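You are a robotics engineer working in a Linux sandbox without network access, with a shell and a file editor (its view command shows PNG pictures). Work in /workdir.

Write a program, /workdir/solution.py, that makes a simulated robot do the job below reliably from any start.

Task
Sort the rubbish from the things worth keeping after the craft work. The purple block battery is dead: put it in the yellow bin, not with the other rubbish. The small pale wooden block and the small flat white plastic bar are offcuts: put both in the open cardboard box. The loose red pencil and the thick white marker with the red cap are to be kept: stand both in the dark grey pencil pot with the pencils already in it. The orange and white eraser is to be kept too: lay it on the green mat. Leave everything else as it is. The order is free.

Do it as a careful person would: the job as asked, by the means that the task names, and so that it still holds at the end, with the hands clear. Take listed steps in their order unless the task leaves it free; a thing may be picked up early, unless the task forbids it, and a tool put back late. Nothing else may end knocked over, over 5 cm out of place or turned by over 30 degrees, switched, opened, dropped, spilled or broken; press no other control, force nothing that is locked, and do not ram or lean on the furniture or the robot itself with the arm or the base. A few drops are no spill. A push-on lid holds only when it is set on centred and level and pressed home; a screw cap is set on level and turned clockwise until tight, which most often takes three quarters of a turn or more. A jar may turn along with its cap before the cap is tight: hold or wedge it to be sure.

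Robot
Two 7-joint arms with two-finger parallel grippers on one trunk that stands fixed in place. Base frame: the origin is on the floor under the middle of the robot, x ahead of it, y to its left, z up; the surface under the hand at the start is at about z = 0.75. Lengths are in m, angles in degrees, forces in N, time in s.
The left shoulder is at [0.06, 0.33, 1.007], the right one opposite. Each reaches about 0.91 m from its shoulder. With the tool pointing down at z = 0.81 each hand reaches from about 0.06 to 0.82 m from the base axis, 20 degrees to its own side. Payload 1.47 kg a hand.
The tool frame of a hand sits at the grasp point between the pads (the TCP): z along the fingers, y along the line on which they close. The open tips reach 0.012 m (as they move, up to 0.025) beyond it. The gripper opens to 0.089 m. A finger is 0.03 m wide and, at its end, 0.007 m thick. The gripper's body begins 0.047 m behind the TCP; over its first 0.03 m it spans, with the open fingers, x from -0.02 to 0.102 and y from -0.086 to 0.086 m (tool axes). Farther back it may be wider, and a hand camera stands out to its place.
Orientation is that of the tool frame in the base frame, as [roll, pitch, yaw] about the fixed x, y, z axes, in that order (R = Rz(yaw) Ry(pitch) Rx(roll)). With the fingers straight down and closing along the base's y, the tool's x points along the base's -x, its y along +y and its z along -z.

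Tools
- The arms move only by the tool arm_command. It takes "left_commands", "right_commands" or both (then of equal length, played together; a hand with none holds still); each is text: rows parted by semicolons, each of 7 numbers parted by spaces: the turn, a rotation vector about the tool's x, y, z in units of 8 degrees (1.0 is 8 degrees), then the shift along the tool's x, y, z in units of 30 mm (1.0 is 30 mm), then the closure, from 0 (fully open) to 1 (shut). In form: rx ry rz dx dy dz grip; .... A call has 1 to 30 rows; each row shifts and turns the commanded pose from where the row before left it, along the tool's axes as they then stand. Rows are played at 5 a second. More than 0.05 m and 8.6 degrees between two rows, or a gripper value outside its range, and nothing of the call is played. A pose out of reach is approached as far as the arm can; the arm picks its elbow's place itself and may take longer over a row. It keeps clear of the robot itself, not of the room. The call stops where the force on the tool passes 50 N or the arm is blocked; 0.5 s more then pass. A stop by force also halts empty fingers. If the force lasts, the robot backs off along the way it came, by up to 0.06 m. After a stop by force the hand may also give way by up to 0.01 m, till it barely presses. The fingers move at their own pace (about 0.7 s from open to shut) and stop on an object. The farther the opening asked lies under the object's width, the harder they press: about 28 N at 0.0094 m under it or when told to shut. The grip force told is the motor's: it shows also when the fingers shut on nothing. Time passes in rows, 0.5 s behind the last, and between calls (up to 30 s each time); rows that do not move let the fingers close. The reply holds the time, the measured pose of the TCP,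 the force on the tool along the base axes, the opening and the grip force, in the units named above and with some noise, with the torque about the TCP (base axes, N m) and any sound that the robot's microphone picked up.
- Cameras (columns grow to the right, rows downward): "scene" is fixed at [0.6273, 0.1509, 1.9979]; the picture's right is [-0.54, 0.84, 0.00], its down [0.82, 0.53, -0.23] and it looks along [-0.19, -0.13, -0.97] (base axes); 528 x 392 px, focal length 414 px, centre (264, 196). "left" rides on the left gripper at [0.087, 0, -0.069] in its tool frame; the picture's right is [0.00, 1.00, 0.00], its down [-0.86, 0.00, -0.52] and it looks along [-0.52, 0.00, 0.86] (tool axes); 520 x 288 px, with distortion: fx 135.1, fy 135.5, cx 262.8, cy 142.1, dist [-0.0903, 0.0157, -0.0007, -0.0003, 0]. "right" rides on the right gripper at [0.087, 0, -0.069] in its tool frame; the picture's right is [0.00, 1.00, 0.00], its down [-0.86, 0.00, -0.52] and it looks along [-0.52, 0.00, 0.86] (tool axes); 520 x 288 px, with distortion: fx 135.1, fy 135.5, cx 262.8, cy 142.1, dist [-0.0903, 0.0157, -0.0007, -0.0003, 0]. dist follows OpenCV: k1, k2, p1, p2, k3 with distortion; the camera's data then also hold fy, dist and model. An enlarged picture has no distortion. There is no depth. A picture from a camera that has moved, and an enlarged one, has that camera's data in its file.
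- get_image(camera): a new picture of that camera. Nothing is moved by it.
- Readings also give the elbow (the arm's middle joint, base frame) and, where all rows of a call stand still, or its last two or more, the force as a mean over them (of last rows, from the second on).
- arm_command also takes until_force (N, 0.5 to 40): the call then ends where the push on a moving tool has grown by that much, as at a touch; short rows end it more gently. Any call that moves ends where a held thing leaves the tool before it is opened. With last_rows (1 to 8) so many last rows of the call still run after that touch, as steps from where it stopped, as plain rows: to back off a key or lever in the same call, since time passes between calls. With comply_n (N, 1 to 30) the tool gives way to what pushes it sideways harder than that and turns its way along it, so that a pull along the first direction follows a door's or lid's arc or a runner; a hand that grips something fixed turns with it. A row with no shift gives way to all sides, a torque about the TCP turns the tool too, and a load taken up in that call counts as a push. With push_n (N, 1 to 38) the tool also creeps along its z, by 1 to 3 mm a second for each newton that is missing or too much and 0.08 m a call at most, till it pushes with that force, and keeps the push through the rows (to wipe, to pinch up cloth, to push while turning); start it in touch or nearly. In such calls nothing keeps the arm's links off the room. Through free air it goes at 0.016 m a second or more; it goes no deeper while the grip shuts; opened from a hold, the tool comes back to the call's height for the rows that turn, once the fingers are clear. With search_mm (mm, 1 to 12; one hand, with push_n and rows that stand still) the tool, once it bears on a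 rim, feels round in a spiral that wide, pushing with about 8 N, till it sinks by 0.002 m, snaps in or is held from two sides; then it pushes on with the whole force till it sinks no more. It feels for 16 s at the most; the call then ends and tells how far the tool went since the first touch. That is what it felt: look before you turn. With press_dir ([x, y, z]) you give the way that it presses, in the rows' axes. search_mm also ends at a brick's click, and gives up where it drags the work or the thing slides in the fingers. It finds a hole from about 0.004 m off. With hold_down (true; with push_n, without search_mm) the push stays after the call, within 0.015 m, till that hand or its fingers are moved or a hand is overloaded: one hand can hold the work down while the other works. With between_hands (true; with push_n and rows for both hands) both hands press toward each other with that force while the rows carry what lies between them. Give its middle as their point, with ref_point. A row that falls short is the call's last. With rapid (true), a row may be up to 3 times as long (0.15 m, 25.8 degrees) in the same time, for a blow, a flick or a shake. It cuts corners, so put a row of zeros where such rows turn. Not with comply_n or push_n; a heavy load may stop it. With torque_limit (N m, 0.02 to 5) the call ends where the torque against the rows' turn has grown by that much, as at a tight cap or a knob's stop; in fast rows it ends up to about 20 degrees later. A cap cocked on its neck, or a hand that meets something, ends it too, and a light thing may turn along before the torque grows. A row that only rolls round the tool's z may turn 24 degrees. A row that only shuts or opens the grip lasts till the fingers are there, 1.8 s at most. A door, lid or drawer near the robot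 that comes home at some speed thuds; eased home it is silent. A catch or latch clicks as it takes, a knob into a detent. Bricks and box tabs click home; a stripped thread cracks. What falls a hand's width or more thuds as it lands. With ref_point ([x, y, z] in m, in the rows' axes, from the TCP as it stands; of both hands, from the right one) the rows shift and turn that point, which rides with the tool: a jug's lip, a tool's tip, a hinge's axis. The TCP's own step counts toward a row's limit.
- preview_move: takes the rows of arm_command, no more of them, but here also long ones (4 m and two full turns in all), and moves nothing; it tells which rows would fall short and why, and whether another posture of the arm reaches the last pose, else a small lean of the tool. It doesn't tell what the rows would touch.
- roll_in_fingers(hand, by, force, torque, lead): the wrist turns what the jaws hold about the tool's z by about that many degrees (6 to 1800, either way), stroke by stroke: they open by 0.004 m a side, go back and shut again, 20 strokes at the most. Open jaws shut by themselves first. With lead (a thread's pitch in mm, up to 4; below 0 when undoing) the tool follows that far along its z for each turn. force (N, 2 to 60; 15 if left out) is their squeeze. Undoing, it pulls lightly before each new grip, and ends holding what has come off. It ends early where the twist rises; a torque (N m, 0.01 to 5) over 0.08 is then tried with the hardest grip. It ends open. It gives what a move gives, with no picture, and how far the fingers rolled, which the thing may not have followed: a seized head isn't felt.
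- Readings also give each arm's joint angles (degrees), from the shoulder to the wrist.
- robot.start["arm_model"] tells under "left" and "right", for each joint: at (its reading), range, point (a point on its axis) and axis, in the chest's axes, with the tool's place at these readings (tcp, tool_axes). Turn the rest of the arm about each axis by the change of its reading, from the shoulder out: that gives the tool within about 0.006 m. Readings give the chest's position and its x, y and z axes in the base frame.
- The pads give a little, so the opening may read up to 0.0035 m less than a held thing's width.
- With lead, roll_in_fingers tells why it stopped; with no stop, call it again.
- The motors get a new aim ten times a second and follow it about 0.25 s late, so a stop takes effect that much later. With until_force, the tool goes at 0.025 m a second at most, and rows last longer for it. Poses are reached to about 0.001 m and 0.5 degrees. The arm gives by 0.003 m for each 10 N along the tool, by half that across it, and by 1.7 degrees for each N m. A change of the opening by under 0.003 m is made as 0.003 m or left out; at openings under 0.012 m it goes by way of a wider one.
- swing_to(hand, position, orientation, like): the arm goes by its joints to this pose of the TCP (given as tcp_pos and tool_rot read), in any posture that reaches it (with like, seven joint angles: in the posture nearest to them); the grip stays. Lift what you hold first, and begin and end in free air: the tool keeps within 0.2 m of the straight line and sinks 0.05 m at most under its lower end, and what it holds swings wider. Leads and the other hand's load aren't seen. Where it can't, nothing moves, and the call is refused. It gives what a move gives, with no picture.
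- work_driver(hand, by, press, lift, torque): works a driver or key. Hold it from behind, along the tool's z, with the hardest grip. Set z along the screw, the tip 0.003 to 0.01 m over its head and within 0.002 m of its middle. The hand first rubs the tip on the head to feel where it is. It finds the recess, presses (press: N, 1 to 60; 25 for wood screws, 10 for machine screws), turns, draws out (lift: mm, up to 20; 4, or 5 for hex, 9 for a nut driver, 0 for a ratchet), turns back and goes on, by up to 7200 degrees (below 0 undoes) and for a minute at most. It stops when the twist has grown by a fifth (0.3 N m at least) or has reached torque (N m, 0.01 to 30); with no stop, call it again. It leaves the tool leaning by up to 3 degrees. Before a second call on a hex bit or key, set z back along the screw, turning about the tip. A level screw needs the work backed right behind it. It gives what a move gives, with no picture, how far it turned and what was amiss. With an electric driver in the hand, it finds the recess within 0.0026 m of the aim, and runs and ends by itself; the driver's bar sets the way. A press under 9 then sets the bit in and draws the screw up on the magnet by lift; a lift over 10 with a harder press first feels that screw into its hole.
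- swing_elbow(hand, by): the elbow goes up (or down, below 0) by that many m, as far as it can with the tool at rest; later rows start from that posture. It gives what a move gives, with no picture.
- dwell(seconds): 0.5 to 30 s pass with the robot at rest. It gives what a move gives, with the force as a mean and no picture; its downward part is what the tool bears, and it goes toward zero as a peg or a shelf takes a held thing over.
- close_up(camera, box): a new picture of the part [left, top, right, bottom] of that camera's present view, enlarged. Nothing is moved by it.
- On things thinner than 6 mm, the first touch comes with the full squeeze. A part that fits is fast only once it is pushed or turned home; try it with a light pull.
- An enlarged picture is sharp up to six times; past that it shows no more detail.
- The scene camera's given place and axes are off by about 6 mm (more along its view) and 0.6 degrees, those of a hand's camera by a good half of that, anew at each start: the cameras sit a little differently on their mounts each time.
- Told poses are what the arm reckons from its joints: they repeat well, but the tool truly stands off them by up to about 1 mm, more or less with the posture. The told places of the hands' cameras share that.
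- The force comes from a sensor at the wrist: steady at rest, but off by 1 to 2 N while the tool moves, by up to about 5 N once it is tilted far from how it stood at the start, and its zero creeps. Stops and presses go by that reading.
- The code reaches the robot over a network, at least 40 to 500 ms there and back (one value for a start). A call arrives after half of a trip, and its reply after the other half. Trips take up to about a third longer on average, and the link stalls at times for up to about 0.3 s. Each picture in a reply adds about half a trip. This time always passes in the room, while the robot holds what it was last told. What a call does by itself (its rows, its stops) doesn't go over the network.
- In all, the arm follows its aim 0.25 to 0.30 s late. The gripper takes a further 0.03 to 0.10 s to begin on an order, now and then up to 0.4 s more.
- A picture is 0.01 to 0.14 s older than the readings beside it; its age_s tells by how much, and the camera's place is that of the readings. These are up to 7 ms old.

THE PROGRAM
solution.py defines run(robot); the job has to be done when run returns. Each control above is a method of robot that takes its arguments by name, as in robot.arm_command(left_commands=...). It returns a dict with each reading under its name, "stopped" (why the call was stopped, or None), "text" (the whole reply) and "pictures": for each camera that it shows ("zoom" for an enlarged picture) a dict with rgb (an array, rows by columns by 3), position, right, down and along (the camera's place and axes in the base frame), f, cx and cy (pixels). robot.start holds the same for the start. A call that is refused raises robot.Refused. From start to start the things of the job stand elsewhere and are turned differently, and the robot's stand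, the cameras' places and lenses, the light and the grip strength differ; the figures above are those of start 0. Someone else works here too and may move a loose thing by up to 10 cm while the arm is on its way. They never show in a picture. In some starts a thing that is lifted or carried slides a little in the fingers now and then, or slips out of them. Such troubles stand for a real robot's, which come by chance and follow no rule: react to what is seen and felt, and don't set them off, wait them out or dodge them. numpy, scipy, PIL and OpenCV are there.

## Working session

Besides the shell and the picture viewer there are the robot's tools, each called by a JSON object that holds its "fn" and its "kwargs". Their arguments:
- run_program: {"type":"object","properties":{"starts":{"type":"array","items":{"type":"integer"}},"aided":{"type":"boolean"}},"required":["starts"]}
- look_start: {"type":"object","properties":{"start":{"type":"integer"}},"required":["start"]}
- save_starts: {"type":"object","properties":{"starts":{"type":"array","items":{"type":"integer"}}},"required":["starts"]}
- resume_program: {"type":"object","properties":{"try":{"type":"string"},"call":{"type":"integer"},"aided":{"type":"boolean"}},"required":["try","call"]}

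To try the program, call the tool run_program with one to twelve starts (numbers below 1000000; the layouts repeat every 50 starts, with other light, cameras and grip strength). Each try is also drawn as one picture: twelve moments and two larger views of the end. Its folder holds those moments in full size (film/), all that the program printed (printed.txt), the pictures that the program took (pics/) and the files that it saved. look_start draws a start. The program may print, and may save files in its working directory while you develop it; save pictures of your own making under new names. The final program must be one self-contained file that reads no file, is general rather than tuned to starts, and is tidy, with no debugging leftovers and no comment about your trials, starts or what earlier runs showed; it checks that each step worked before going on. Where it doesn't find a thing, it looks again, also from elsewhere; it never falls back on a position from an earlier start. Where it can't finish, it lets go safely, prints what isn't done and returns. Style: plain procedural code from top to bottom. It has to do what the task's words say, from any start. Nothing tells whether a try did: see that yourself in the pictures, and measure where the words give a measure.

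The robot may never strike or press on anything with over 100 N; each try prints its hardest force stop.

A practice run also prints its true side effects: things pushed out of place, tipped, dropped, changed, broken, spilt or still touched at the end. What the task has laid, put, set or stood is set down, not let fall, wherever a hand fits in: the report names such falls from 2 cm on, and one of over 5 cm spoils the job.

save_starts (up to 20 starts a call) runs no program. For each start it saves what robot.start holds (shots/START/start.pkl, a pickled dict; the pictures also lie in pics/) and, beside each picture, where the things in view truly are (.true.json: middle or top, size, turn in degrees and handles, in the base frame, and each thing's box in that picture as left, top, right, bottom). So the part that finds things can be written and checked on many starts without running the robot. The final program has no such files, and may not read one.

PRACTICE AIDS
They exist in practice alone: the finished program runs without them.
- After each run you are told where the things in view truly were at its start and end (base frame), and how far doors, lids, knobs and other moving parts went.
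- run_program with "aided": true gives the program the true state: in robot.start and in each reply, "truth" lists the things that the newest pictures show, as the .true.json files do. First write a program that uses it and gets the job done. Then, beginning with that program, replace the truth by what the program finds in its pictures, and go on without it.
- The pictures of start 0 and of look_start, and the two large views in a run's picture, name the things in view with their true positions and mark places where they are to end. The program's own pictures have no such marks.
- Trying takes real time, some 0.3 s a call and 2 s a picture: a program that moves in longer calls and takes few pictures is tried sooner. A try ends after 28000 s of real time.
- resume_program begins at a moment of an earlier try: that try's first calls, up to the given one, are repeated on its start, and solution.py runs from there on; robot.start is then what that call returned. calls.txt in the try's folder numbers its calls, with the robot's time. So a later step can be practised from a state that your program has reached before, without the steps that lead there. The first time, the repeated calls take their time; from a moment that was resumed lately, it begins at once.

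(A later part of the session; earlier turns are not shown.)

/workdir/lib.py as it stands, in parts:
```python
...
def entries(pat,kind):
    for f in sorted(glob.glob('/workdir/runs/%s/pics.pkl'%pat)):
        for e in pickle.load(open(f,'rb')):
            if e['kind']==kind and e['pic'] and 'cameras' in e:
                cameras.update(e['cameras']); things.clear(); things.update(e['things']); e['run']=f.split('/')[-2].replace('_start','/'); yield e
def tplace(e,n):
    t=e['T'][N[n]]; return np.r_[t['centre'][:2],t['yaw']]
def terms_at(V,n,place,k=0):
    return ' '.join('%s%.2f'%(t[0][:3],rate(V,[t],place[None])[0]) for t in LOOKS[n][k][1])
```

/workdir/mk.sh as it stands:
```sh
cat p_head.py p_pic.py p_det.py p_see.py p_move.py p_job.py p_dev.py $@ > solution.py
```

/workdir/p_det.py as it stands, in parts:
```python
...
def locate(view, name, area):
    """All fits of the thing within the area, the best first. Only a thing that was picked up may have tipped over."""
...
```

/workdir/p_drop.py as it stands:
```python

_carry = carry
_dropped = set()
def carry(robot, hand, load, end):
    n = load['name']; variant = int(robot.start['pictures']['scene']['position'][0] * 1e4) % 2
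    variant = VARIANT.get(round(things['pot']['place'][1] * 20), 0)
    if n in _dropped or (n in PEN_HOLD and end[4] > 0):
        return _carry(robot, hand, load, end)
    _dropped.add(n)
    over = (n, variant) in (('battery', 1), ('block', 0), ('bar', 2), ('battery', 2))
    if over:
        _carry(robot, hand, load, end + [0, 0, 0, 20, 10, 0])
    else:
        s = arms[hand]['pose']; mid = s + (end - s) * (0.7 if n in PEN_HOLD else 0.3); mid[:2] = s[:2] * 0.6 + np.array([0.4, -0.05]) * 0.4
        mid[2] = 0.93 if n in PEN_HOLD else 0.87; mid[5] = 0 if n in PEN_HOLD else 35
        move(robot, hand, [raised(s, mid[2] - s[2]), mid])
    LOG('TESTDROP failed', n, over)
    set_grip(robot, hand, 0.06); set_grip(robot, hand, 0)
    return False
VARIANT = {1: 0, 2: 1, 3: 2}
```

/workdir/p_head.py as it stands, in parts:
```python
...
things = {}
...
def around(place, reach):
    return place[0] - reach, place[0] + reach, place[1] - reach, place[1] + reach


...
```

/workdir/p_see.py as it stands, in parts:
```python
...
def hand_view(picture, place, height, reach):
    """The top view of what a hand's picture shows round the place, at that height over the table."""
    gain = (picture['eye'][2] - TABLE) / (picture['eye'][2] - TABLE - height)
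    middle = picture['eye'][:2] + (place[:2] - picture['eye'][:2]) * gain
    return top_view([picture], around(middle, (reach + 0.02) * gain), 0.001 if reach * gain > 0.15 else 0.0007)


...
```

```bash
cd /workdir && sh mk.sh p_drop.py && python -c "import solution" && cat ev.sh lg.sh lib.py t_e.py
```

```text
#!/bin/bash
# ev.sh RUN : unusual events of each try
for d in runs/$1_start*; do s=${d##*start}; echo -n "[$s] "; ./lg.sh $1 $s 200 | awk '
/WRONG|unseen|failed|REFUSED|Error|File/ {k=$2" "$3" "$4; if (!(k in seen) || /failed/) {seen[k]=1; printf "%s|", substr($0,1,58)}}
/MOVED/ && $NF>0.2 {printf "%s|", substr($0,1,100)}
$2=="pens" {printf "pens%s|", $3}
$2=="job" {printf "%s%s|", substr($3,1,3), ($NF=="table"?"-relay":"")}
$2=="seat" && ($4<0.6 || $5>0.004 || $5<-0.004 || $6>3 || $6<-3) {printf "seat %.2f %s %s|", $4,$5,$6}
$2=="lowered" && ($4>0.004) {printf "short %s|", $4}
$2=="cpu" {printf "t%d cpu%d", $1, $3}' | tr -s ' '; echo; done
#!/bin/bash
# lg.sh run start [width]        -> events;  lg.sh run start t0 t1 -> all lines between the times
f=$(ls runs/*$1_start$2/log.txt)
tidy() { sed -E "s/np.float64|array//g; s/ \{'st.*//; s/stopped in row [0-9]+ \([a-z ]*\): /STOP /; s/the force on the tool changed.*/touch/; s/; the commanded.*//; s/q \[.*\] ez [0-9.]*//; s/ +/ /g; s/\x27//g"; }
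if [ -z "$4" ]; then grep -v '   #' $f | tidy | cut -c1-${3:-150}; else awk -v a=$3 -v b=$4 '$1>=a && $1<=b' $f | tidy | cut -c1-150; fi
import pickle, json, time, sys, glob
exec(''.join(open('/workdir/p_%s.py'%p).read() for p in ('head','pic','det','move')))
from tl import truth, start, data, mont, IDS
np.set_printoptions(precision=3,suppress=True,linewidth=200)
def LOG(*a): pass
N={'bar':'acrylic bar','block':'beech block','eraser':'eraser','marker':'marker pen','pencil':'blunt pencil','battery':'block battery','box':'open cardboard box','bin':'used battery bin','pot':'pencil pot'}
CAL=pickle.load(open('/workdir/cal.pkl','rb'))
def fixp(p,i):
    c=p.get('camera') or p['cam']; return mounted(dict(p,camera=c),CAL[i][6*['scene','left','right'].index(c):][:6])
def load(i):
    D=data(i)
    for k in D:
        if k!='start': D[k]=[fixp(p,i) for p in D[k]]
    for c in ('scene','left','right'): cameras[c]=dict(wood=wood_colour([p for p in D['tiles']+D['cal'] if p['camera']==c]))
    return D
def rep(n,f,t):
    per={'bar':180,'block':180,'box':180,'bin':180,'battery':180,'pot':1e-9}.get(n,360)
    if not f: return 'none'.ljust(30)
    if n=='box': t=dict(t,centre=placed([-0.002,0.003,0],[*t['centre'][:2],t['yaw']]))
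    p=f[0]['place']; e=(p[:2]-t['centre'][:2])*1e3; other=max([0]+[g['rating'] for g in f if np.hypot(*(g['place'][:2]-t['centre'][:2]))>0.03])
    return '%.2f/%.2f %4.1f %4.1f %4.0f%s'%(f[0]['rating'],other,*e,(p[2]-t['yaw']+per/2)%per-per/2,'!!' if np.hypot(*e)>6 else '  ')
exec(open('/workdir/p_see.py').read())
room.update(origins={},decoys=[])
def entries(pat,kind):
    for f in sorted(glob.glob('/workdir/runs/%s/pics.pkl'%pat)):
        for e in pickle.load(open(f,'rb')):
            if e['kind']==kind and e['pic'] and 'cameras' in e:
                cameras.update(e['cameras']); things.clear(); things.update(e['things']); e['run']=f.split('/')[-2].replace('_start','/'); yield e
def tplace(e,n):
    t=e['T'][N[n]]; return np.r_[t['centre'][:2],t['yaw']]
def terms_at(V,n,place,k=0):
    return ' '.join('%s%.2f'%(t[0][:3],rate(V,[t],place[None])[0]) for t in LOOKS[n][k][1])
from lib import *
pat=sys.argv[1]; names=sys.argv[2:]
seen=set()
for e in entries(pat,'look'):
    n=e['name']
    if n not in names: continue
    th=things[n]; p=tplace(e,n); true=apart(th['place'],p)<0.03; k=(e['run'],n,true,th.get('site'))
    if k in seen and n in HOME: continue
    seen.add(k)
    reach={'box':0.2,'bin':0.2,'pot':0.12}.get(n) or th['size'][0]/2+0.045
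    V=hand_view(e['pic'][0],th['place'],CONTAINERS[n][2] if n in CONTAINERS else th['size'][2],reach)
    f=locate(V,n,around(th['place'],reach/2))
    print(e['run'],int(e['t']),n,th.get('site',''),rep(n,f,e['T'][N[n]]) if true else 'false %.2f'%(f[0]['rating'] if f else 0), terms_at(V,n,f[0]['place'] if f and (not true or apart(f[0]['place'],p)<0.005) else p) if n in LOOKS else '')
```

{"fn": "run_program", "kwargs": {"starts": [22,16,18], "aided": true}}

```text
start 22: the program ran to its end; ended at 2379 s after 1183 calls; force stops 0; side effects: none; picture: runs/016_start22/film.png
truly, at the start (base frame, m): block battery middle [0.271, -0.046, 0.774], turned -13.0 degrees; used battery bin middle [0.349, -0.348, 0.812], turned -89.0 degrees; beech block middle [0.433, -0.003, 0.754], turned 36.0 degrees; open cardboard box middle [0.375, 0.356, 0.82], turned -106.0 degrees; acrylic bar middle [0.65, 0.2, 0.755], turned -90.0 degrees; eraser middle [0.495, -0.123, 0.756], turned 85.0 degrees; craft mat middle [0.816, 0.0, 0.751], turned -90.0 degrees; blunt pencil middle [0.321, 0.133, 0.753], turned -88.0 degrees; pencil pot middle [0.53, 0.05, 0.797], turned -90.0 degrees; marker pen middle [0.379, -0.144, 0.759], turned -79.0 degrees; pencil middle [0.518, 0.067, 0.831], turned 153.0 degrees; pencil middle [0.526, 0.032, 0.828], turned -76.0 degrees; pencil middle [0.517, 0.047, 0.82], turned -132.0 degrees; pencil middle [0.535, 0.065, 0.825], turned 107.0 degrees; pencil middle [0.545, 0.038, 0.83], turned -13.0 degrees; pencil middle [0.55, 0.052, 0.83], turned 38.0 degrees
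truly, at the end (base frame, m): block battery middle [0.272, -0.044, 0.774], turned -14.0 degrees; used battery bin middle [0.349, -0.348, 0.812], turned -89.0 degrees; beech block middle [0.433, -0.003, 0.754], turned 36.0 degrees; open cardboard box middle [0.375, 0.356, 0.82], turned -106.0 degrees; acrylic bar middle [0.351, 0.365, 0.758], turned -17.0 degrees; eraser middle [0.66, -0.039, 0.759], turned 44.0 degrees; craft mat middle [0.816, 0.0, 0.751], turned -90.0 degrees; blunt pencil middle [0.522, 0.0, 0.823], turned -68.0 degrees; pencil pot middle [0.516, 0.022, 0.797], turned -99.0 degrees; marker pen middle [0.51, 0.044, 0.824], turned -173.0 degrees
truly, parts that move: shavings drawer slides from 0 (shut) to 48 (open) mm: -0 at the start, -0 to -0 on the way, -0 at the end; glue gun trigger slides from 0 (shut) to 10 (open) mm: -0 at the start, -0 to -0 on the way, -0 at the end; tester button slides from 0 (shut) to 2 (open) mm: -0 at the start, -0 to -0 on the way, -0 at the end
Not done: the battery is not in the bin.
Not done: the block is not in the box.

start 16: the program ran to its end; ended at 1236 s after 672 calls; force stops 0; side effects: old battery was dropped, not set down; block battery was let fall 18 cm into its place; picture: runs/016_start16/film.png
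truly, at the start (base frame, m): block battery middle [0.391, 0.068, 0.774], turned -107.0 degrees; used battery bin middle [0.367, -0.441, 0.812], turned -55.0 degrees; beech block middle [0.425, -0.112, 0.754], turned -156.0 degrees; open cardboard box middle [0.364, 0.536, 0.82], turned -74.0 degrees; acrylic bar middle [0.65, 0.25, 0.755], turned -90.0 degrees; eraser middle [0.316, -0.125, 0.756], turned 147.0 degrees; craft mat middle [0.816, 0.05, 0.751], turned -90.0 degrees; blunt pencil middle [0.313, 0.13, 0.753], turned 48.0 degrees; pencil pot middle [0.53, 0.1, 0.797], turned -90.0 degrees; marker pen middle [0.498, -0.027, 0.759], turned 23.0 degrees; pencil middle [0.518, 0.117, 0.831], turned 153.0 degrees; pencil middle [0.526, 0.082, 0.828], turned -76.0 degrees; pencil middle [0.517, 0.097, 0.82], turned -132.0 degrees; pencil middle [0.535, 0.115, 0.825], turned 107.0 degrees; pencil middle [0.545, 0.088, 0.83], turned -13.0 degrees; pencil middle [0.55, 0.102, 0.83], turned 38.0 degrees
truly, at the end (base frame, m): block battery middle [0.369, -0.41, 0.767], turned 54.0 degrees; used battery bin middle [0.368, -0.444, 0.812], turned -54.0 degrees; beech block middle [0.344, 0.54, 0.765], turned 13.0 degrees; open cardboard box middle [0.364, 0.536, 0.82], turned -74.0 degrees; acrylic bar middle [0.335, 0.538, 0.758], turned 15.0 degrees; eraser middle [0.662, 0.27, 0.764], turned -180.0 degrees; craft mat middle [0.816, 0.05, 0.751], turned -90.0 degrees; blunt pencil middle [0.514, 0.105, 0.823], turned 48.0 degrees; pencil pot middle [0.502, 0.081, 0.797], turned -81.0 degrees; marker pen middle [0.494, 0.103, 0.821], turned -156.0 degrees
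truly, parts that move: shavings drawer slides from 0 (shut) to 48 (open) mm: -0 at the start, -0 to -0 on the way, -0 at the end; glue gun trigger slides from 0 (shut) to 10 (open) mm: -0 at the start, -0 to -0 on the way, -0 at the end; tester button slides from 0 (shut) to 2 (open) mm: -0 at the start, -0 to -0 on the way, -0 at the end; spare switch button slides from 0 (shut) to 2 (open) mm: -0 at the start, -0 to -0 on the way, -0 at the end
Not done: the battery is not in the bin.

start 18: the program ran to its end; ended at 1266 s after 627 calls; force stops 0; side effects: old battery was dropped, not set down; acrylic bar was dropped, not set down; block battery was let fall 18 cm into its place; acrylic bar was let fall 21 cm into its place; picture: runs/016_start18/film.png
truly, at the start (base frame, m): block battery middle [0.37, -0.063, 0.774], turned 5.0 degrees; used battery bin middle [0.366, -0.296, 0.812], turned -45.0 degrees; beech block middle [0.47, 0.067, 0.754], turned 125.0 degrees; open cardboard box middle [0.37, 0.477, 0.82], turned -80.0 degrees; acrylic bar middle [0.65, 0.3, 0.755], turned -90.0 degrees; eraser middle [0.298, -0.054, 0.756], turned 43.0 degrees; craft mat middle [0.816, 0.1, 0.751], turned -90.0 degrees; blunt pencil middle [0.43, 0.248, 0.753], turned -33.0 degrees; pencil pot middle [0.53, 0.15, 0.797], turned -90.0 degrees; marker pen middle [0.502, -0.044, 0.759], turned 59.0 degrees; pencil middle [0.526, 0.132, 0.828], turned -76.0 degrees; pencil middle [0.545, 0.138, 0.83], turned -13.0 degrees; pencil middle [0.517, 0.147, 0.82], turned -132.0 degrees; pencil middle [0.518, 0.167, 0.831], turned 153.0 degrees; pencil middle [0.55, 0.152, 0.83], turned 38.0 degrees; pencil middle [0.535, 0.165, 0.825],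 turned 107.0 degrees
truly, at the end (base frame, m): block battery middle [0.379, -0.244, 0.763], turned 170.0 degrees; used battery bin middle [0.367, -0.298, 0.813], turned -45.0 degrees; beech block middle [0.352, 0.481, 0.765], turned -168.0 degrees; open cardboard box middle [0.37, 0.478, 0.82], turned -80.0 degrees; acrylic bar middle [0.345, 0.476, 0.758], turned 10.0 degrees; eraser middle [0.659, 0.33, 0.764], turned 180.0 degrees; craft mat middle [0.816, 0.1, 0.751], turned -90.0 degrees; blunt pencil middle [0.509, 0.159, 0.823], turned -74.0 degrees; pencil pot middle [0.531, 0.151, 0.797], turned -91.0 degrees; marker pen middle [0.549, 0.164, 0.824], turned 73.0 degrees
truly, parts that move: shavings drawer slides from 0 (shut) to 48 (open) mm: -0 at the start, -0 to -0 on the way, -0 at the end; glue gun trigger slides from 0 (shut) to 10 (open) mm: -0 at the start, -0 to -0 on the way, -0 at the end; tester button slides from 0 (shut) to 2 (open) mm: -0 at the start, -0 to -0 on the way, -0 at the end
Not done: the battery is not in the bin.
```

```bash
cd /workdir && ./lg.sh 016 22 130 | head -120
```

```text
 64.8 cal [176, 175, 198, 174, 191, 136, 161, 110] 0.0002
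 98.5 pens 6 [4, 4, 4, 4, 4, 4] [0. 0.8]
 98.5 job battery right [ 0.2701 -0.047 0.8054 -96.8597 0. 0. ] (3, 0, 0) 0.048 bin
 128.2 WRONG battery hand 0.44 [ 6.1 4.3 -75.1]
 128.2 job battery right [ 0.2771 -0.0417 0.8056 -88.0556 0. 0. ] (0, 0, 0) 0.04 bin
 141.7 WRONG battery hand 0.44 [ 6. 4.2 -75.5]
 146.5 take failed battery [ 0.0003 -0.0002 0.0144 0.0942 0. -0.1 ]
 159.1 job battery right [ 0.2703 -0.0464 0.8054 -96.6424 0. 0. ] (3, 0, 0) 0.048 bin
 186.8 WRONG battery hand 0.47 [ 6.4 3.8 -75.4]
 186.8 job battery right [ 0.2774 -0.0412 0.8056 -88.3647 0. 0. ] (0, 0, 0) 0.04 bin
 199.8 WRONG battery hand 0.43 [ 6.4 4.2 -73.4]
 204.5 take failed battery [-0. 0.0002 0.0145 0.2567 0.1 0. ]
 217.9 WRONG battery scene 0.40 [-0.4 -1.4 9.4]
 217.9 job battery right [ 0.2706 -0.0464 0.8054 -93.6257 0. 0. ] (3, 0, 0) 0.048 bin
 250.1 WRONG battery hand 0.47 [ 6.5 3.9 -75.3]
 250.1 job battery right [ 0.2775 -0.0411 0.8056 -88.2867 0. 0. ] (0, 0, 0) 0.04 bin
 265.1 WRONG battery hand 0.43 [ 6.7 4. -76.8]
 269.9 take failed battery [ 0.0004 0.0009 0.0137 0.0172 -0.2 0.4 ]
 282.8 WRONG battery scene 0.39 [-1.2 -1.1 8.1]
 282.8 job battery right [ 0.2708 -0.0461 0.8054 -94.9207 0. 0. ] (3, 0, 0) 0.048 bin
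 311.2 WRONG battery hand 0.48 [ 5.9 4.3 -75. ]
 311.2 job battery right [ 0.2779 -0.0407 0.8056 -88.0119 0. 0. ] (0, 0, 0) 0.04 bin
 323.6 WRONG battery hand 0.42 [ 6.1 4.5 -74.5]
 328.4 take failed battery [-0. 0.0001 0.0146 0.2775 -0.2 -0.2 ]
 343.3 job battery right [ 0.2709 -0.046 0.8054 -95.4178 0. 0. ] (3, 0, 0) 0.048 bin
 370.2 WRONG battery hand 0.45 [ 6.2 4.3 -76.3]
 370.2 job battery right [ 0.2782 -0.0407 0.8056 -89.2975 0. 0. ] (0, 0, 0) 0.04 bin
 382.4 WRONG battery hand 0.44 [ 6.3 4.4 -76. ]
 387.2 take failed battery [-0. 0.0001 0.0145 0.3587 -0.1 0.1 ]
 400.7 job battery right [ 0.2711 -0.0459 0.8054 -96.4897 0. 0. ] (1, 0, 0) 0.048 bin
 429.1 WRONG battery hand 0.48 [ 6.1 4.3 -75.7]
 429.1 job battery right [ 0.2781 -0.0407 0.8056 -88.6504 0. 0. ] (2, 0, 0) 0.04 bin
 442.1 WRONG battery hand 0.44 [ 6.2 4.8 -74.1]
 446.8 take failed battery [ 0.0003 0.0006 0.0147 0.1377 0. -0.3 ]
 460.9 job battery right [ 0.2712 -0.0455 0.8054 -97.2182 0. 0. ] (1, 0, 0) 0.048 bin
 491.6 WRONG battery hand 0.45 [ 6.4 3.8 -75.3]
 491.6 job battery right [ 0.2784 -0.0402 0.8056 -89.2829 0. 0. ] (2, 0, 0) 0.04 bin
 505.4 WRONG battery hand 0.45 [ 6.3 4.3 -73.6]
 510.1 take failed battery [ 0.0005 0.001 0.0143 -0.2135 -0.2 0.3 ]
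 525.0 job battery right [ 0.2715 -0.0453 0.8054 -98.366 0. 0. ] (1, 0, 0) 0.048 bin
 555.4 WRONG battery hand 0.44 [ 6.5 4.2 -74. ]
 555.4 job battery right [ 0.2785 -0.0398 0.8056 -88.0049 0. 0. ] (2, 0, 0) 0.04 bin
 569.5 WRONG battery hand 0.42 [ 6.8 4.3 -72.9]
 574.3 take failed battery [ 0.0006 -0. 0.0146 -0.1216 -0. 0.2 ]
 586.4 job bar left [ 0.6487 0.2017 0.7796 89.6066 0. 0. ] (0, 0, 0) 0.038 box
 617.0 grip bar dz -0.0012 width 0.0161
 617.0 goal bar [ 0.3484 0.366 0.7784 164. 0. 0. ] worth 0.0279 drop 0.0000
 620.0 MOVED pencil pot [0.53, 0.05, 0.797] -90.0 -> [0.528, 0.031, 0.798] -83.0 0 hand 0.11
 620.0 TESTDROP failed bar False
 622.1 MOVED acrylic bar [0.564, 0.104, 0.858] -69.0 -> [0.634, 0.13, 0.755] -70.0 180 hand 0.15
 622.1 MOVED pencil pot [0.528, 0.031, 0.798] -83.0 -> [0.516, 0.021, 0.797] -99.0 0 hand 0.12
 623.5 deliver failed bar 0.0
 635.8 unseen battery scene
 664.7 pens 7 [4, 4, 4, 4, 4, 4, 4] [-0.2 0.9]
 664.7 job bar left [ 0.6332 0.1315 0.7796 109.4641 0. 0. ] (0, 0, 0) 0.038 box
 685.3 grip bar dz -0.0008 width 0.0161
 685.3 goal bar [ 0.348 0.3661 0.7788 164. 0. 0. ] worth 0.0279 drop 0.0000
 685.3 carry 25 [0.06 0.06 0.06 0.11 0.17 0.19 0.19 0.23 0.24]
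 692.1 site box [ 0.0017 -0.001 -1. ]
 698.0 lowered bar 0.0033 0.0161
 703.3 DONE bar
 711.7 unseen battery scene
 711.7 job block left [ 0.4198 -0.0122 0.7766 36.6243 0. 0. ] (0, 0, 0) 0.04 box
 733.1 unseen block hand
 743.7 unseen battery scene
 743.7 unseen block scene
 759.5 unseen block hand
 772.0 WRONG block hand 0.23 [-152.8 -403.9 -31.8]
 777.3 unseen block hand
 785.3 unseen block scene
 801.9 unseen block hand
 814.2 unseen block hand
 819.5 unseen block hand
 823.6 unseen block hand
 837.5 unseen block hand
 841.3 unseen block hand
 853.5 unseen block hand
 857.0 unseen block hand
 870.6 unseen block hand
 875.2 WRONG block hand 0.31 [ 55.8 378.1 34.3]
 881.4 unseen block hand
 890.3 unseen battery scene
 890.3 unseen block scene
 907.5 unseen block hand
 920.6 unseen block hand
 926.0 unseen block hand
 929.9 unseen block hand
 942.1 unseen block hand
 945.8 unseen block hand
 959.4 unseen block hand
 963.1 unseen block hand
 974.6 unseen block hand
 978.4 unseen block hand
 991.0 unseen block hand
 994.7 unseen block hand
1001.9 unseen battery scene
1001.9 job eraser left [ 0.4955 -0.1234 0.7765 85.1203 0. 0. ] (0, 0, 0) 0.044 mat
1035.3 grip eraser dz -0.0008 width 0.022
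1035.3 goal eraser [ 0.6502 0.24 0.7787 180. 0.2 0. ] worth -0.0175
1038.3 TESTDROP failed eraser False
1039.7 MOVED eraser [0.467, -0.089, 0.854] 114.0 -> [0.583, -0.033, 0.758] 97.0 172 hand 0.18
1041.0 deliver failed eraser 0.0
1052.6 unseen battery scene
1052.6 job eraser right [ 0.5836 -0.0396 0.7836 -263.5112 -30. 0. ] (0, -30, 0) 0.044 mat
1085.2 grip eraser dz 0.0004 width 0.0227
1085.2 goal eraser [ 0.6551 -0.0449 0.784 -315. -30.2 0. ] worth -0.0257
1085.2 carry 10 [0.23 0.21 0.17 0.06]
1092.6 lowered eraser 0.0017 0.0227
1098.0 DONE eraser
1106.2 unseen battery scene
1106.2 job marker right [ 0.38 -0.146 0.7766 -78.9516 0. 0. ] (0, 0, 0) 0.04 table
1123.4 WRONG marker hand 0.62 [ 1.8 -2.9 0.3]
1132.9 grip marker dz 0.0 width 0.0168
1132.9 goal marker [ 0.3602 -0.1107 0.7766 -255. 0. 0. ] worth 0.0145
1138.3 TESTDROP failed marker False
1139.7 MOVED marker pen [0.391, -0.108, 0.912] 158.0 -> [0.393, -0.108, 0.759] 158.0 0 hand 0.17
1141.0 deliver failed marker 0.0
1152.5 job marker left [ 0.3907 -0.1089 0.7766 157.6932 0. 0. ] (0, 0, 0) 0.04 table
1171.3 WRONG marker hand 0.47 [-3.8 0.9 -0.2]
1180.8 grip marker dz -0.0008 width 0.0168
```

View /workdir/runs/016_start22/film.png

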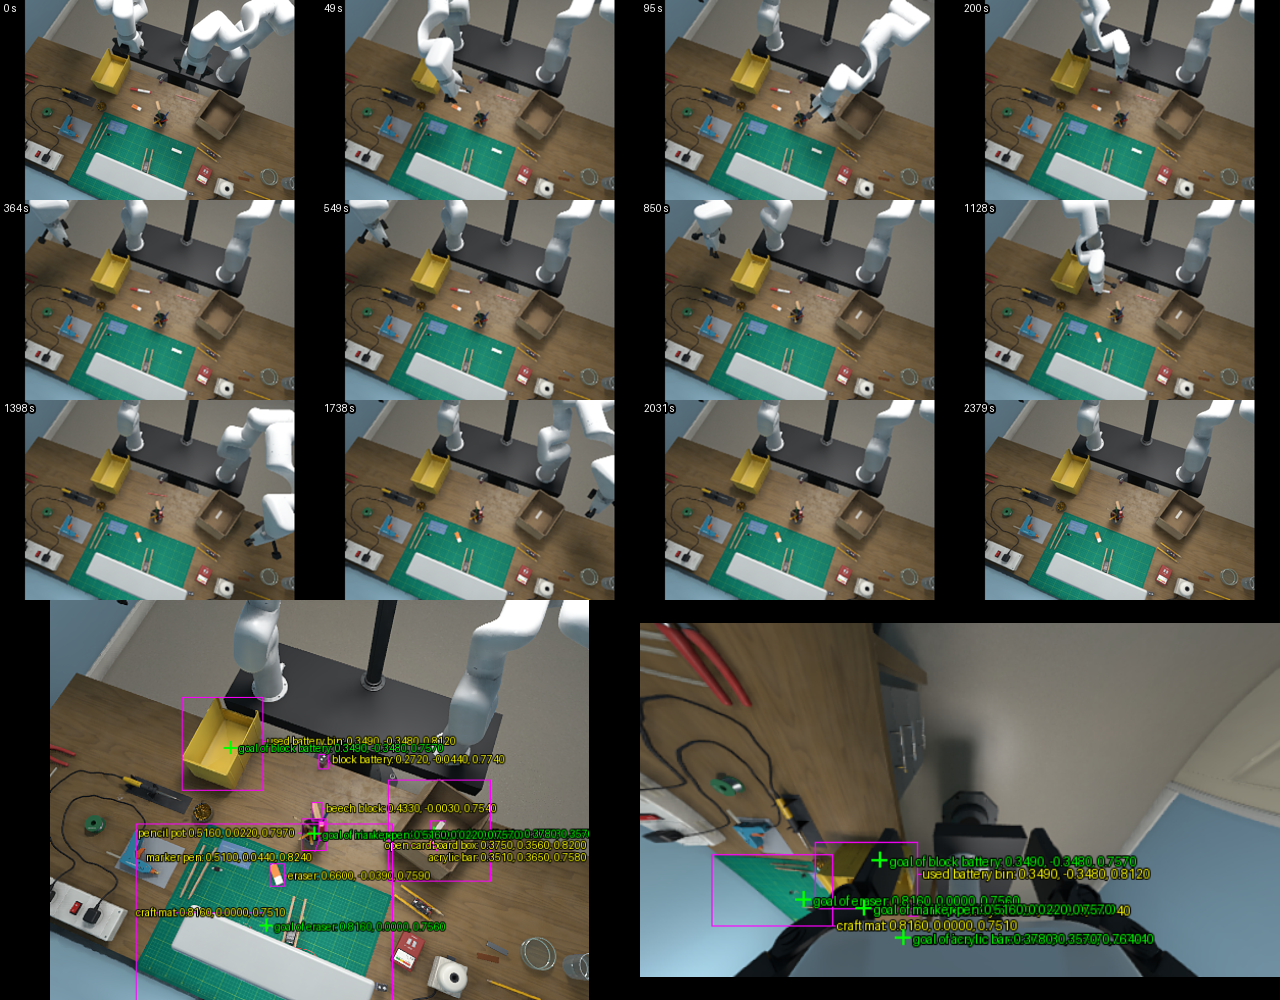

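```bash
cd /workdir && cat tl.py | head -40; cat > t_x.py <<'E'
from lib import *
out=[]
for e in entries('016_start22','look'):
    n=e['name']
    if (n=='battery' and e['t']<150) or (n=='block' and e['t']<740):
        th=things[n]; reach=th['size'][0]/2+0.045
        V=hand_view(e['pic'][0],th['place'],th['size'][2],reach)
        f=locate(V,n,around(th['place'],reach/2)); p=tplace(e,n)
        print(n,e['t'],[(round(g['rating'],2),g['place']) for g in f[:3]]); print(' true',p,terms_at(V,n,p)); print(' best',terms_at(V,n,f[0]['place']) if f else '')
        out+= [V['rgb'].astype(np.uint8)]+[np.dstack([V[c]*255]*3).astype(np.uint8) for c in (('slate','metal','purple') if n=='battery' else ('pale','brown','white'))]
out=[cv2.resize(o,(300,300)) for o in out]
cv2.imwrite('pics/z.png',np.vstack([np.hstack(out[k:k+4]) for k in range(0,len(out),4)])[...,::-1])
E
python t_x.py
```

```text
import json,pickle,numpy as np
def truth(i):
    d={}
    for c in ('scene','left','right'):
        for t in json.load(open(f'/workdir/shots/{i}/pics/000_{c}.true.json'))['things']:
            if t['name']=='pencil':
                d.setdefault('pencil',{})[tuple(t['centre'])]=t
            else: d.setdefault(t['name'],t)
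    d['pencil']=list(d.get('pencil',{}).values())
    return d
def start(i): return pickle.load(open(f'/workdir/shots/{i}/start.pkl','rb'))
import cv2
def data(i): return pickle.load(open(f'/workdir/data/{i}.pkl','rb'))
def mont(ims,cols,out='/workdir/pics/z.png',scale=1):
    H=max(i.shape[0] for i in ims);W=max(i.shape[1] for i in ims)
    ims=[np.dstack([i]*3) if i.ndim==2 else i for i in ims]
    ims=[cv2.copyMakeBorder(np.clip(i,0,255).astype('uint8'),0,H-i.shape[0]+2,0,W-i.shape[1]+2,0) for i in ims]
    while len(ims)%cols: ims.append(ims[0]*0)
    im=np.vstack([np.hstack(ims[i:i+cols]) for i in range(0,len(ims),cols)])[:,:,::-1]
    cv2.imwrite(out,cv2.resize(im,None,fx=scale,fy=scale,interpolation=cv2.INTER_AREA) if scale!=1 else im)
IDS=(0,1,2,3,4,7,9,10,14,21,27,39)
def cdata(i):
    from vis import mount
    D=data(i); x=pickle.load(open('/workdir/cal.pkl','rb'))[i]
    for k,v in D.items():
        if k!='start': D[k]=[mount(p,x[6*['scene','left','right'].index(p['cam']):][:6]) for p in v]
    return D
battery 128.2 [(0.44, array([ 0.277, -0.042, 91.944])), (0.42, array([ 0.277, -0.042, 96.836])), (0.39, array([ 0.278, -0.042, 80.38 ]))]
 true [  0.271  -0.046 -13.   ] sla0.98 met0.84 met0.96 sla0.40 sla1.00 lac1.00 lac1.00 gro0.74 pur1.00
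 best sla0.61 met1.00 met0.94 sla1.00 sla1.00 lac1.00 lac1.00 gro0.77 pur1.00
battery 141.7 [(0.44, array([ 0.277, -0.042, 91.506])), (0.39, array([ 0.279, -0.042, 70.391])), (0.32, array([ 0.266, -0.039, 88.746]))]
 true [  0.271  -0.046 -13.   ] sla0.98 met0.84 met1.00 sla0.40 sla1.00 lac1.00 lac1.00 gro0.78 pur1.00
 best sla0.59 met1.00 met0.91 sla1.00 sla1.00 lac1.00 lac1.00 gro0.81 pur1.00
block 733.1 [(0.27, array([ 0.42 , -0.012, 25.119])), (0.27, array([ 0.42 , -0.012, 30.774])), (0.26, array([ 0.419, -0.012, 33.727]))]
 true [ 0.433 -0.003 36.   ] pal0.92 pal0.03 pal1.00 pal1.00 pal1.00 pal1.00
 best pal0.54 pal0.51 pal1.00 pal0.97 pal1.00 pal1.00
```

View /workdir/pics/z.png

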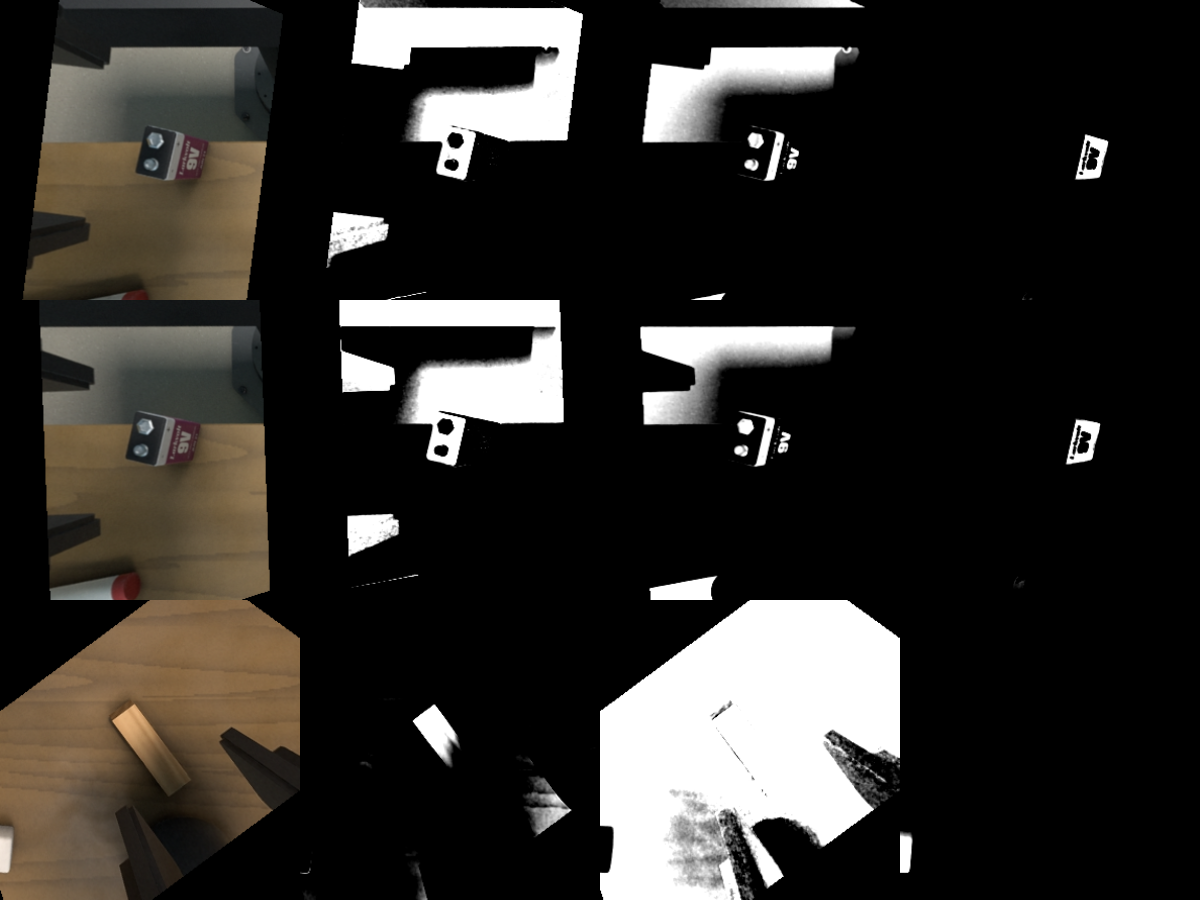

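```bash
cd /workdir && for s in 16 18; do echo == $s; ./lg.sh 016 $s 120 | grep -v -E 'carry|goal|unseen battery hand|site|grip' | awk '{k=$2" "$3" "$4; if (k!=p) print; p=k}' | grep -v 'unseen battery scene' | head -75; done
```

```text
== 16
 63.6 cal [225, 178, 228, 198, 254, 146, 169, 131] 0.0003
 63.6 WRONG box scene 0.72 [ 9.2 9.4 -1. ]
 63.6 WRONG bar scene 0.99 [ 6.6 -0.8 -1.6]
 94.6 pens 6 [4, 4, 4, 4, 4, 4] [ 1.2 -1.1]
 94.6 job battery right [ 0.3928 0.0703 0.8056 -107.3171 0. 0. ] (2, 0, 0) 0.04 bin
 131.8 TESTDROP failed battery True
 133.1 MOVED block battery [0.377, -0.462, 0.95] 145.0 -> [0.369, -0.41, 0.767] 54.0 90 hand 0.22
 133.1 MOVED used battery bin [0.367, -0.441, 0.812] -55.0 -> [0.368, -0.444, 0.812] -54.0 0 hand 0.17
 134.4 deliver failed battery 0.0
 142.9 WRONG box scene 0.72 [ 9.2 9.4 -1. ]
 142.9 WRONG battery scene 0.20 [ -0.9 -1.3 -49.6]
 142.9 WRONG bar scene 0.99 [ 6.6 -0.8 -1.6]
 260.8 WRONG box scene 0.71 [ 9.2 9.4 -1. ]
 260.8 WRONG battery scene 0.20 [ -0.9 -1.3 -49.7]
 260.8 WRONG bar scene 0.99 [ 6.6 -0.7 -1.6]
 260.8 job bar left [ 0.6566 0.2493 0.7796 88.3984 0. 0. ] (0, 0, 0) 0.038 box
 282.6 WRONG bar hand 1.00 [ 1.1 3.7 -1.5]
 282.6 job bar left [ 0.6511 0.2537 0.7796 88.4678 0. 0. ] (0, 0, 0) 0.038 box
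 287.5 WRONG bar hand 1.00 [ 1.4 3.5 -1.6]
 299.7 MOVED pencil pot [0.53, 0.1, 0.797] -90.0 -> [0.524, 0.097, 0.797] -85.0 0 hand 0.09
 299.7 TESTDROP failed bar False
 301.0 MOVED acrylic bar [0.564, 0.136, 0.852] -60.0 -> [0.647, 0.19, 0.755] -76.0 0 hand 0.16
 301.0 MOVED pencil pot [0.524, 0.097, 0.797] -85.0 -> [0.502, 0.079, 0.797] -81.0 0 hand 0.10
 302.3 deliver failed bar 0.0
 314.0 WRONG box scene 0.71 [ 9.2 9.4 -1. ]
 314.0 WRONG battery scene 0.19 [ -1. -1.4 -49.5]
 314.0 WRONG bar scene 0.99 [ 5.8 -1.9 -1.3]
 340.8 pens 6 [4, 4, 4, 4, 4, 4] [2.3 1.3]
 340.8 job bar left [ 0.6528 0.1881 0.7796 102.7307 0. 0. ] (0, 0, 0) 0.038 box
 379.5 lowered bar 0.0026 0.0161
 384.6 DONE bar
 388.4 WRONG box scene 0.70 [ 9.2 9.4 -1. ]
 388.4 WRONG battery scene 0.20 [ -0.9 -1.4 -50.1]
 388.4 job block left [ 0.4095 -0.1179 0.7796 22.2807 15. 0. ] (2, 15, 0) 0.04 box
 419.8 WRONG block hand 0.91 [ 3.8 0.7 -1.6]
 432.2 TESTDROP failed block False
 433.6 MOVED beech block [0.424, -0.08, 0.848] -97.0 -> [0.466, -0.116, 0.754] -99.0 180 hand 0.13
 433.6 MOVED marker pen [0.498, -0.027, 0.759] 23.0 -> [0.497, -0.023, 0.759] 19.0 18 hand 0.16
 434.8 deliver failed block 0.0
 448.5 WRONG box scene 0.70 [ 9.2 9.4 -1. ]
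 448.5 WRONG battery scene 0.20 [ -0.9 -1.4 -49.3]
 448.5 job block left [ 0.4624 -0.132 0.7796 79.0759 15. 0. ] (0, 15, 0) 0.04 box
 479.8 WRONG block hand 0.89 [ 2.2 3.3 -3.1]
 501.0 unseen box hand
 512.3 lowered block 0.0 0.018
 517.2 DONE block
 522.5 WRONG box scene 0.71 [ 9.2 9.4 -1. ]
 522.5 WRONG battery scene 0.19 [ -0.9 -1.4 -49.4]
 522.5 job eraser left [ 0.3151 -0.1233 0.7765 144.9393 0. 0. ] (0, 0, 0) 0.044 mat
 555.6 TESTDROP failed eraser False
 556.9 MOVED eraser [0.354, -0.084, 0.853] 156.0 -> [0.369, -0.011, 0.761] 115.0 90 hand 0.14
 558.6 deliver failed eraser 0.0
 570.5 WRONG box scene 0.72 [ 9.2 9.4 -1. ]
 570.5 WRONG battery scene 0.20 [ -1. -1.3 -49.8]
 570.5 job eraser left [ 0.3697 -0.01 0.7785 113.4245 0. 0. ] (0, 0, 0) 0.034 mat
 603.3 lowered eraser 0.0004 0.0117
 608.4 DONE eraser
 616.8 WRONG box scene 0.71 [ 9.2 9.4 -1. ]
 616.8 WRONG battery scene 0.20 [ -0.9 -1.3 -49.8]
 616.8 job marker right [ 0.4656 -0.0321 0.7766 -162.328 0. 0. ] (2, 0, 0) 0.04 table
 652.7 lowered marker -0.0001 0.0165
 665.7 WRONG box scene 0.72 [ 9.2 9.4 -1. ]
 665.7 WRONG battery scene 0.20 [ -0.9 -1.4 -49.3]
 665.7 job marker left [ 0.3515 0.0531 0.778 88.227 55. 0. ] (0, 55, 0) 0.04 pot
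 717.5 TESTDROP failed marker False
 718.8 MOVED marker pen [0.386, 0.009, 0.858] 176.0 -> [0.314, 0.009, 0.76] 177.0 54 hand 0.18
 720.1 deliver failed marker 0.0
 730.5 WRONG box scene 0.71 [ 9.2 9.4 -1. ]
 730.5 WRONG battery scene 0.19 [ -1. -1.4 -49.8]
 756.9 pens 7 [4, 4, 4, 4, 4, 4, 4] [2. 1.]
 756.9 job marker left [ 0.2421 0.0162 0.778 176.1915 55. 0. ] (0, 55, 0) 0.04 pot
 790.2 WRONG pot hand 0.24 [3.5 0.3 0. ]
 790.2 seat marker 0.88799435 0 0 0.88799435 0.004 0.0
 801.2 lowered marker -0.0004 0.0176
 821.1 pens 7 [4, 4, 4, 10, 4, 4, 4] [2.3 2. ]
== 18
 69.4 cal [241, 200, 180, 214, 190, 187, 162, 126] 0.0002
 102.0 pens 6 [4, 4, 4, 4, 4, 4] [-0.4 0.3]
 102.0 job battery right [ 0.3696 -0.0631 0.8056 -176.9141 0. 0. ] (0, 0, 0) 0.04 bin
 144.3 TESTDROP failed battery True
 145.7 MOVED block battery [0.387, -0.314, 0.948] -25.0 -> [0.379, -0.244, 0.763] 170.0 90 hand 0.23
 145.7 MOVED used battery bin [0.366, -0.296, 0.812] -45.0 -> [0.367, -0.298, 0.813] -45.0 0 hand 0.17
 147.1 deliver failed battery 0.0
 157.3 WRONG battery scene 0.21 [ 1.1 6.7 -88.1]
 261.5 job bar left [ 0.6497 0.3002 0.7796 89.4903 0. 0. ] (0, 0, 0) 0.038 box
 299.9 TESTDROP failed bar True
 301.3 MOVED acrylic bar [0.342, 0.476, 0.967] 30.0 -> [0.343, 0.475, 0.758] 30.0 0 hand 0.23
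 303.0 deliver failed bar 0.0
 311.2 WRONG battery scene 0.21 [ 0.6 6.5 -74.2]
 326.7 job bar left [ 0.3411 0.4745 0.7796 209.4501 0. 0. ] (2, 0, 0) 0.038 box
 356.9 lowered bar -0.0002 0.016
 362.4 DONE bar
 367.9 WRONG battery scene 0.21 [ 1.1 6.9 -88.9]
 367.9 job block left [ 0.4665 0.0658 0.782 124.4749 -15. 7. ] (0, -15, 7) 0.03 box
 402.9 TESTDROP failed block False
 404.3 MOVED beech block [0.454, 0.02, 0.848] 91.0 -> [0.461, 0.023, 0.754] 118.0 0 hand 0.12
 405.7 deliver failed block 0.0
 418.1 WRONG battery scene 0.20 [ 1.1 6.9 -89.1]
 418.1 job block left [ 0.4673 0.009 0.7796 116.9167 15. 0. ] (0, 15, 0) 0.04 box
 472.7 lowered block 0.0005 0.0179
 477.9 WRONG block hand 0.98 [-3.2 -1. -0.8]
 477.9 DONE block
 483.7 WRONG battery scene 0.21 [ 1.1 7. -89.3]
 483.7 job eraser left [ 0.297 -0.0546 0.7765 43.5475 0. 0. ] (0, 0, 0) 0.044 mat
 519.7 TESTDROP failed eraser False
 521.1 MOVED eraser [0.35, -0.053, 0.854] 84.0 -> [0.391, -0.05, 0.761] 50.0 90 hand 0.12
 522.5 deliver failed eraser 0.0
 536.1 WRONG battery scene 0.21 [ 0.6 6.5 -73.9]
 536.1 job eraser left [ 0.3903 -0.0502 0.7785 50.075 0. 0. ] (0, 0, 0) 0.034 mat
 577.6 lowered eraser -0.0003 0.0115
 583.1 DONE eraser
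 589.3 WRONG battery scene 0.21 [ 1.1 6.8 -88.7]
 589.3 job marker right [ 0.5001 -0.0442 0.7766 -122.0132 0. 0. ] (2, 0, 0) 0.04 table
 604.3 WRONG marker hand 0.45 [-2.8 -2. -1. ]
 617.4 TESTDROP failed marker False
 618.8 MOVED marker pen [0.462, -0.046, 0.913] 80.0 -> [0.458, -0.051, 0.759] 78.0 18 hand 0.17
 620.4 deliver failed marker 0.0
 634.6 WRONG battery scene 0.21 [ 1.1 6.7 -88.4]
 634.6 job marker right [ 0.456 -0.0518 0.7766 -102.8127 0. 0. ] (2, 0, 0) 0.04 table
 650.5 WRONG marker hand 0.54 [-2.2 -2.6 -0.8]
 662.9 deliver failed marker 0.0
 677.2 WRONG battery scene 0.21 [ 1. 6.8 -88.3]
 677.2 job marker left [ 0.3795 0.0776 0.778 89.0661 55. 0. ] (0, 55, 0) 0.04 pot
 723.0 seat marker 0.7877006 0 0 0.7877006 0.002 1.0
 734.6 lowered marker 0.0011 0.0192
 753.0 pens 7 [4, 4, 4, 4, 10, 4, 4] [-0.1 -0.2]
 753.0 DONE marker
 762.4 WRONG battery scene 0.20 [ 0.6 6.5 -74.1]
 762.4 job pencil left [ 0.429 0.2485 0.7764 327.0886 0. 0. ] (0, 0, 0) 0.03 table
 801.8 lowered pencil 0.0004 0.007
 815.5 WRONG battery scene 0.21 [ 0.6 6.5 -74.2]
 815.5 job pencil left [ 0.3524 0.1061 0.7779 105.1184 55. 0. ] (0, 55, 0) 0.03 pot
 859.8 TESTDROP failed pencil False
 861.2 MOVED blunt pencil [0.375, 0.039, 0.867] 119.0 -> [0.337, 0.105, 0.753] 120.0 0 hand 0.19
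 862.9 deliver failed pencil 0.0
 876.7 WRONG battery scene 0.20 [ 0.6 6.5 -74.1]
 903.5 pens 7 [4, 4, 4, 4, 4, 10, 4] [-0.4 -0.2]
 903.5 job pencil left [ 0.3369 0.1045 0.7764 119.5928 0. 0. ] (0, 0, 0) 0.03 table
 926.9 lowered pencil 0.0 0.008
 942.0 WRONG battery scene 0.21 [ 1.1 6.9 -88.7]
 942.0 job pencil left [ 0.3542 0.1068 0.7779 105.1534 55. 0. ] (0, 55, 0) 0.03 pot
 991.0 seat pencil 0.8344724 0 0 0.8344724 0.0 0.5
1001.9 lowered pencil 0.0001 0.008
1003.1 MOVED blunt pencil [0.508, 0.158, 0.837] 45.0 -> [0.509, 0.159, 0.823] -74.0 90 hand 0.08
1019.3 pens 7 [4, 4, 4, 10, 4, 4, 4] [-0.4 -2.2]
1027.4 WRONG battery scene 0.21 [ 1.1 7. -89.2]
1027.4 unseen pencil scene
1027.4 DONE pencil
1027.4 WRONG battery scene 0.21 [ 1.1 6.9 -89.2]
1027.4 unseen bar scene
1027.4 unseen marker scene
```

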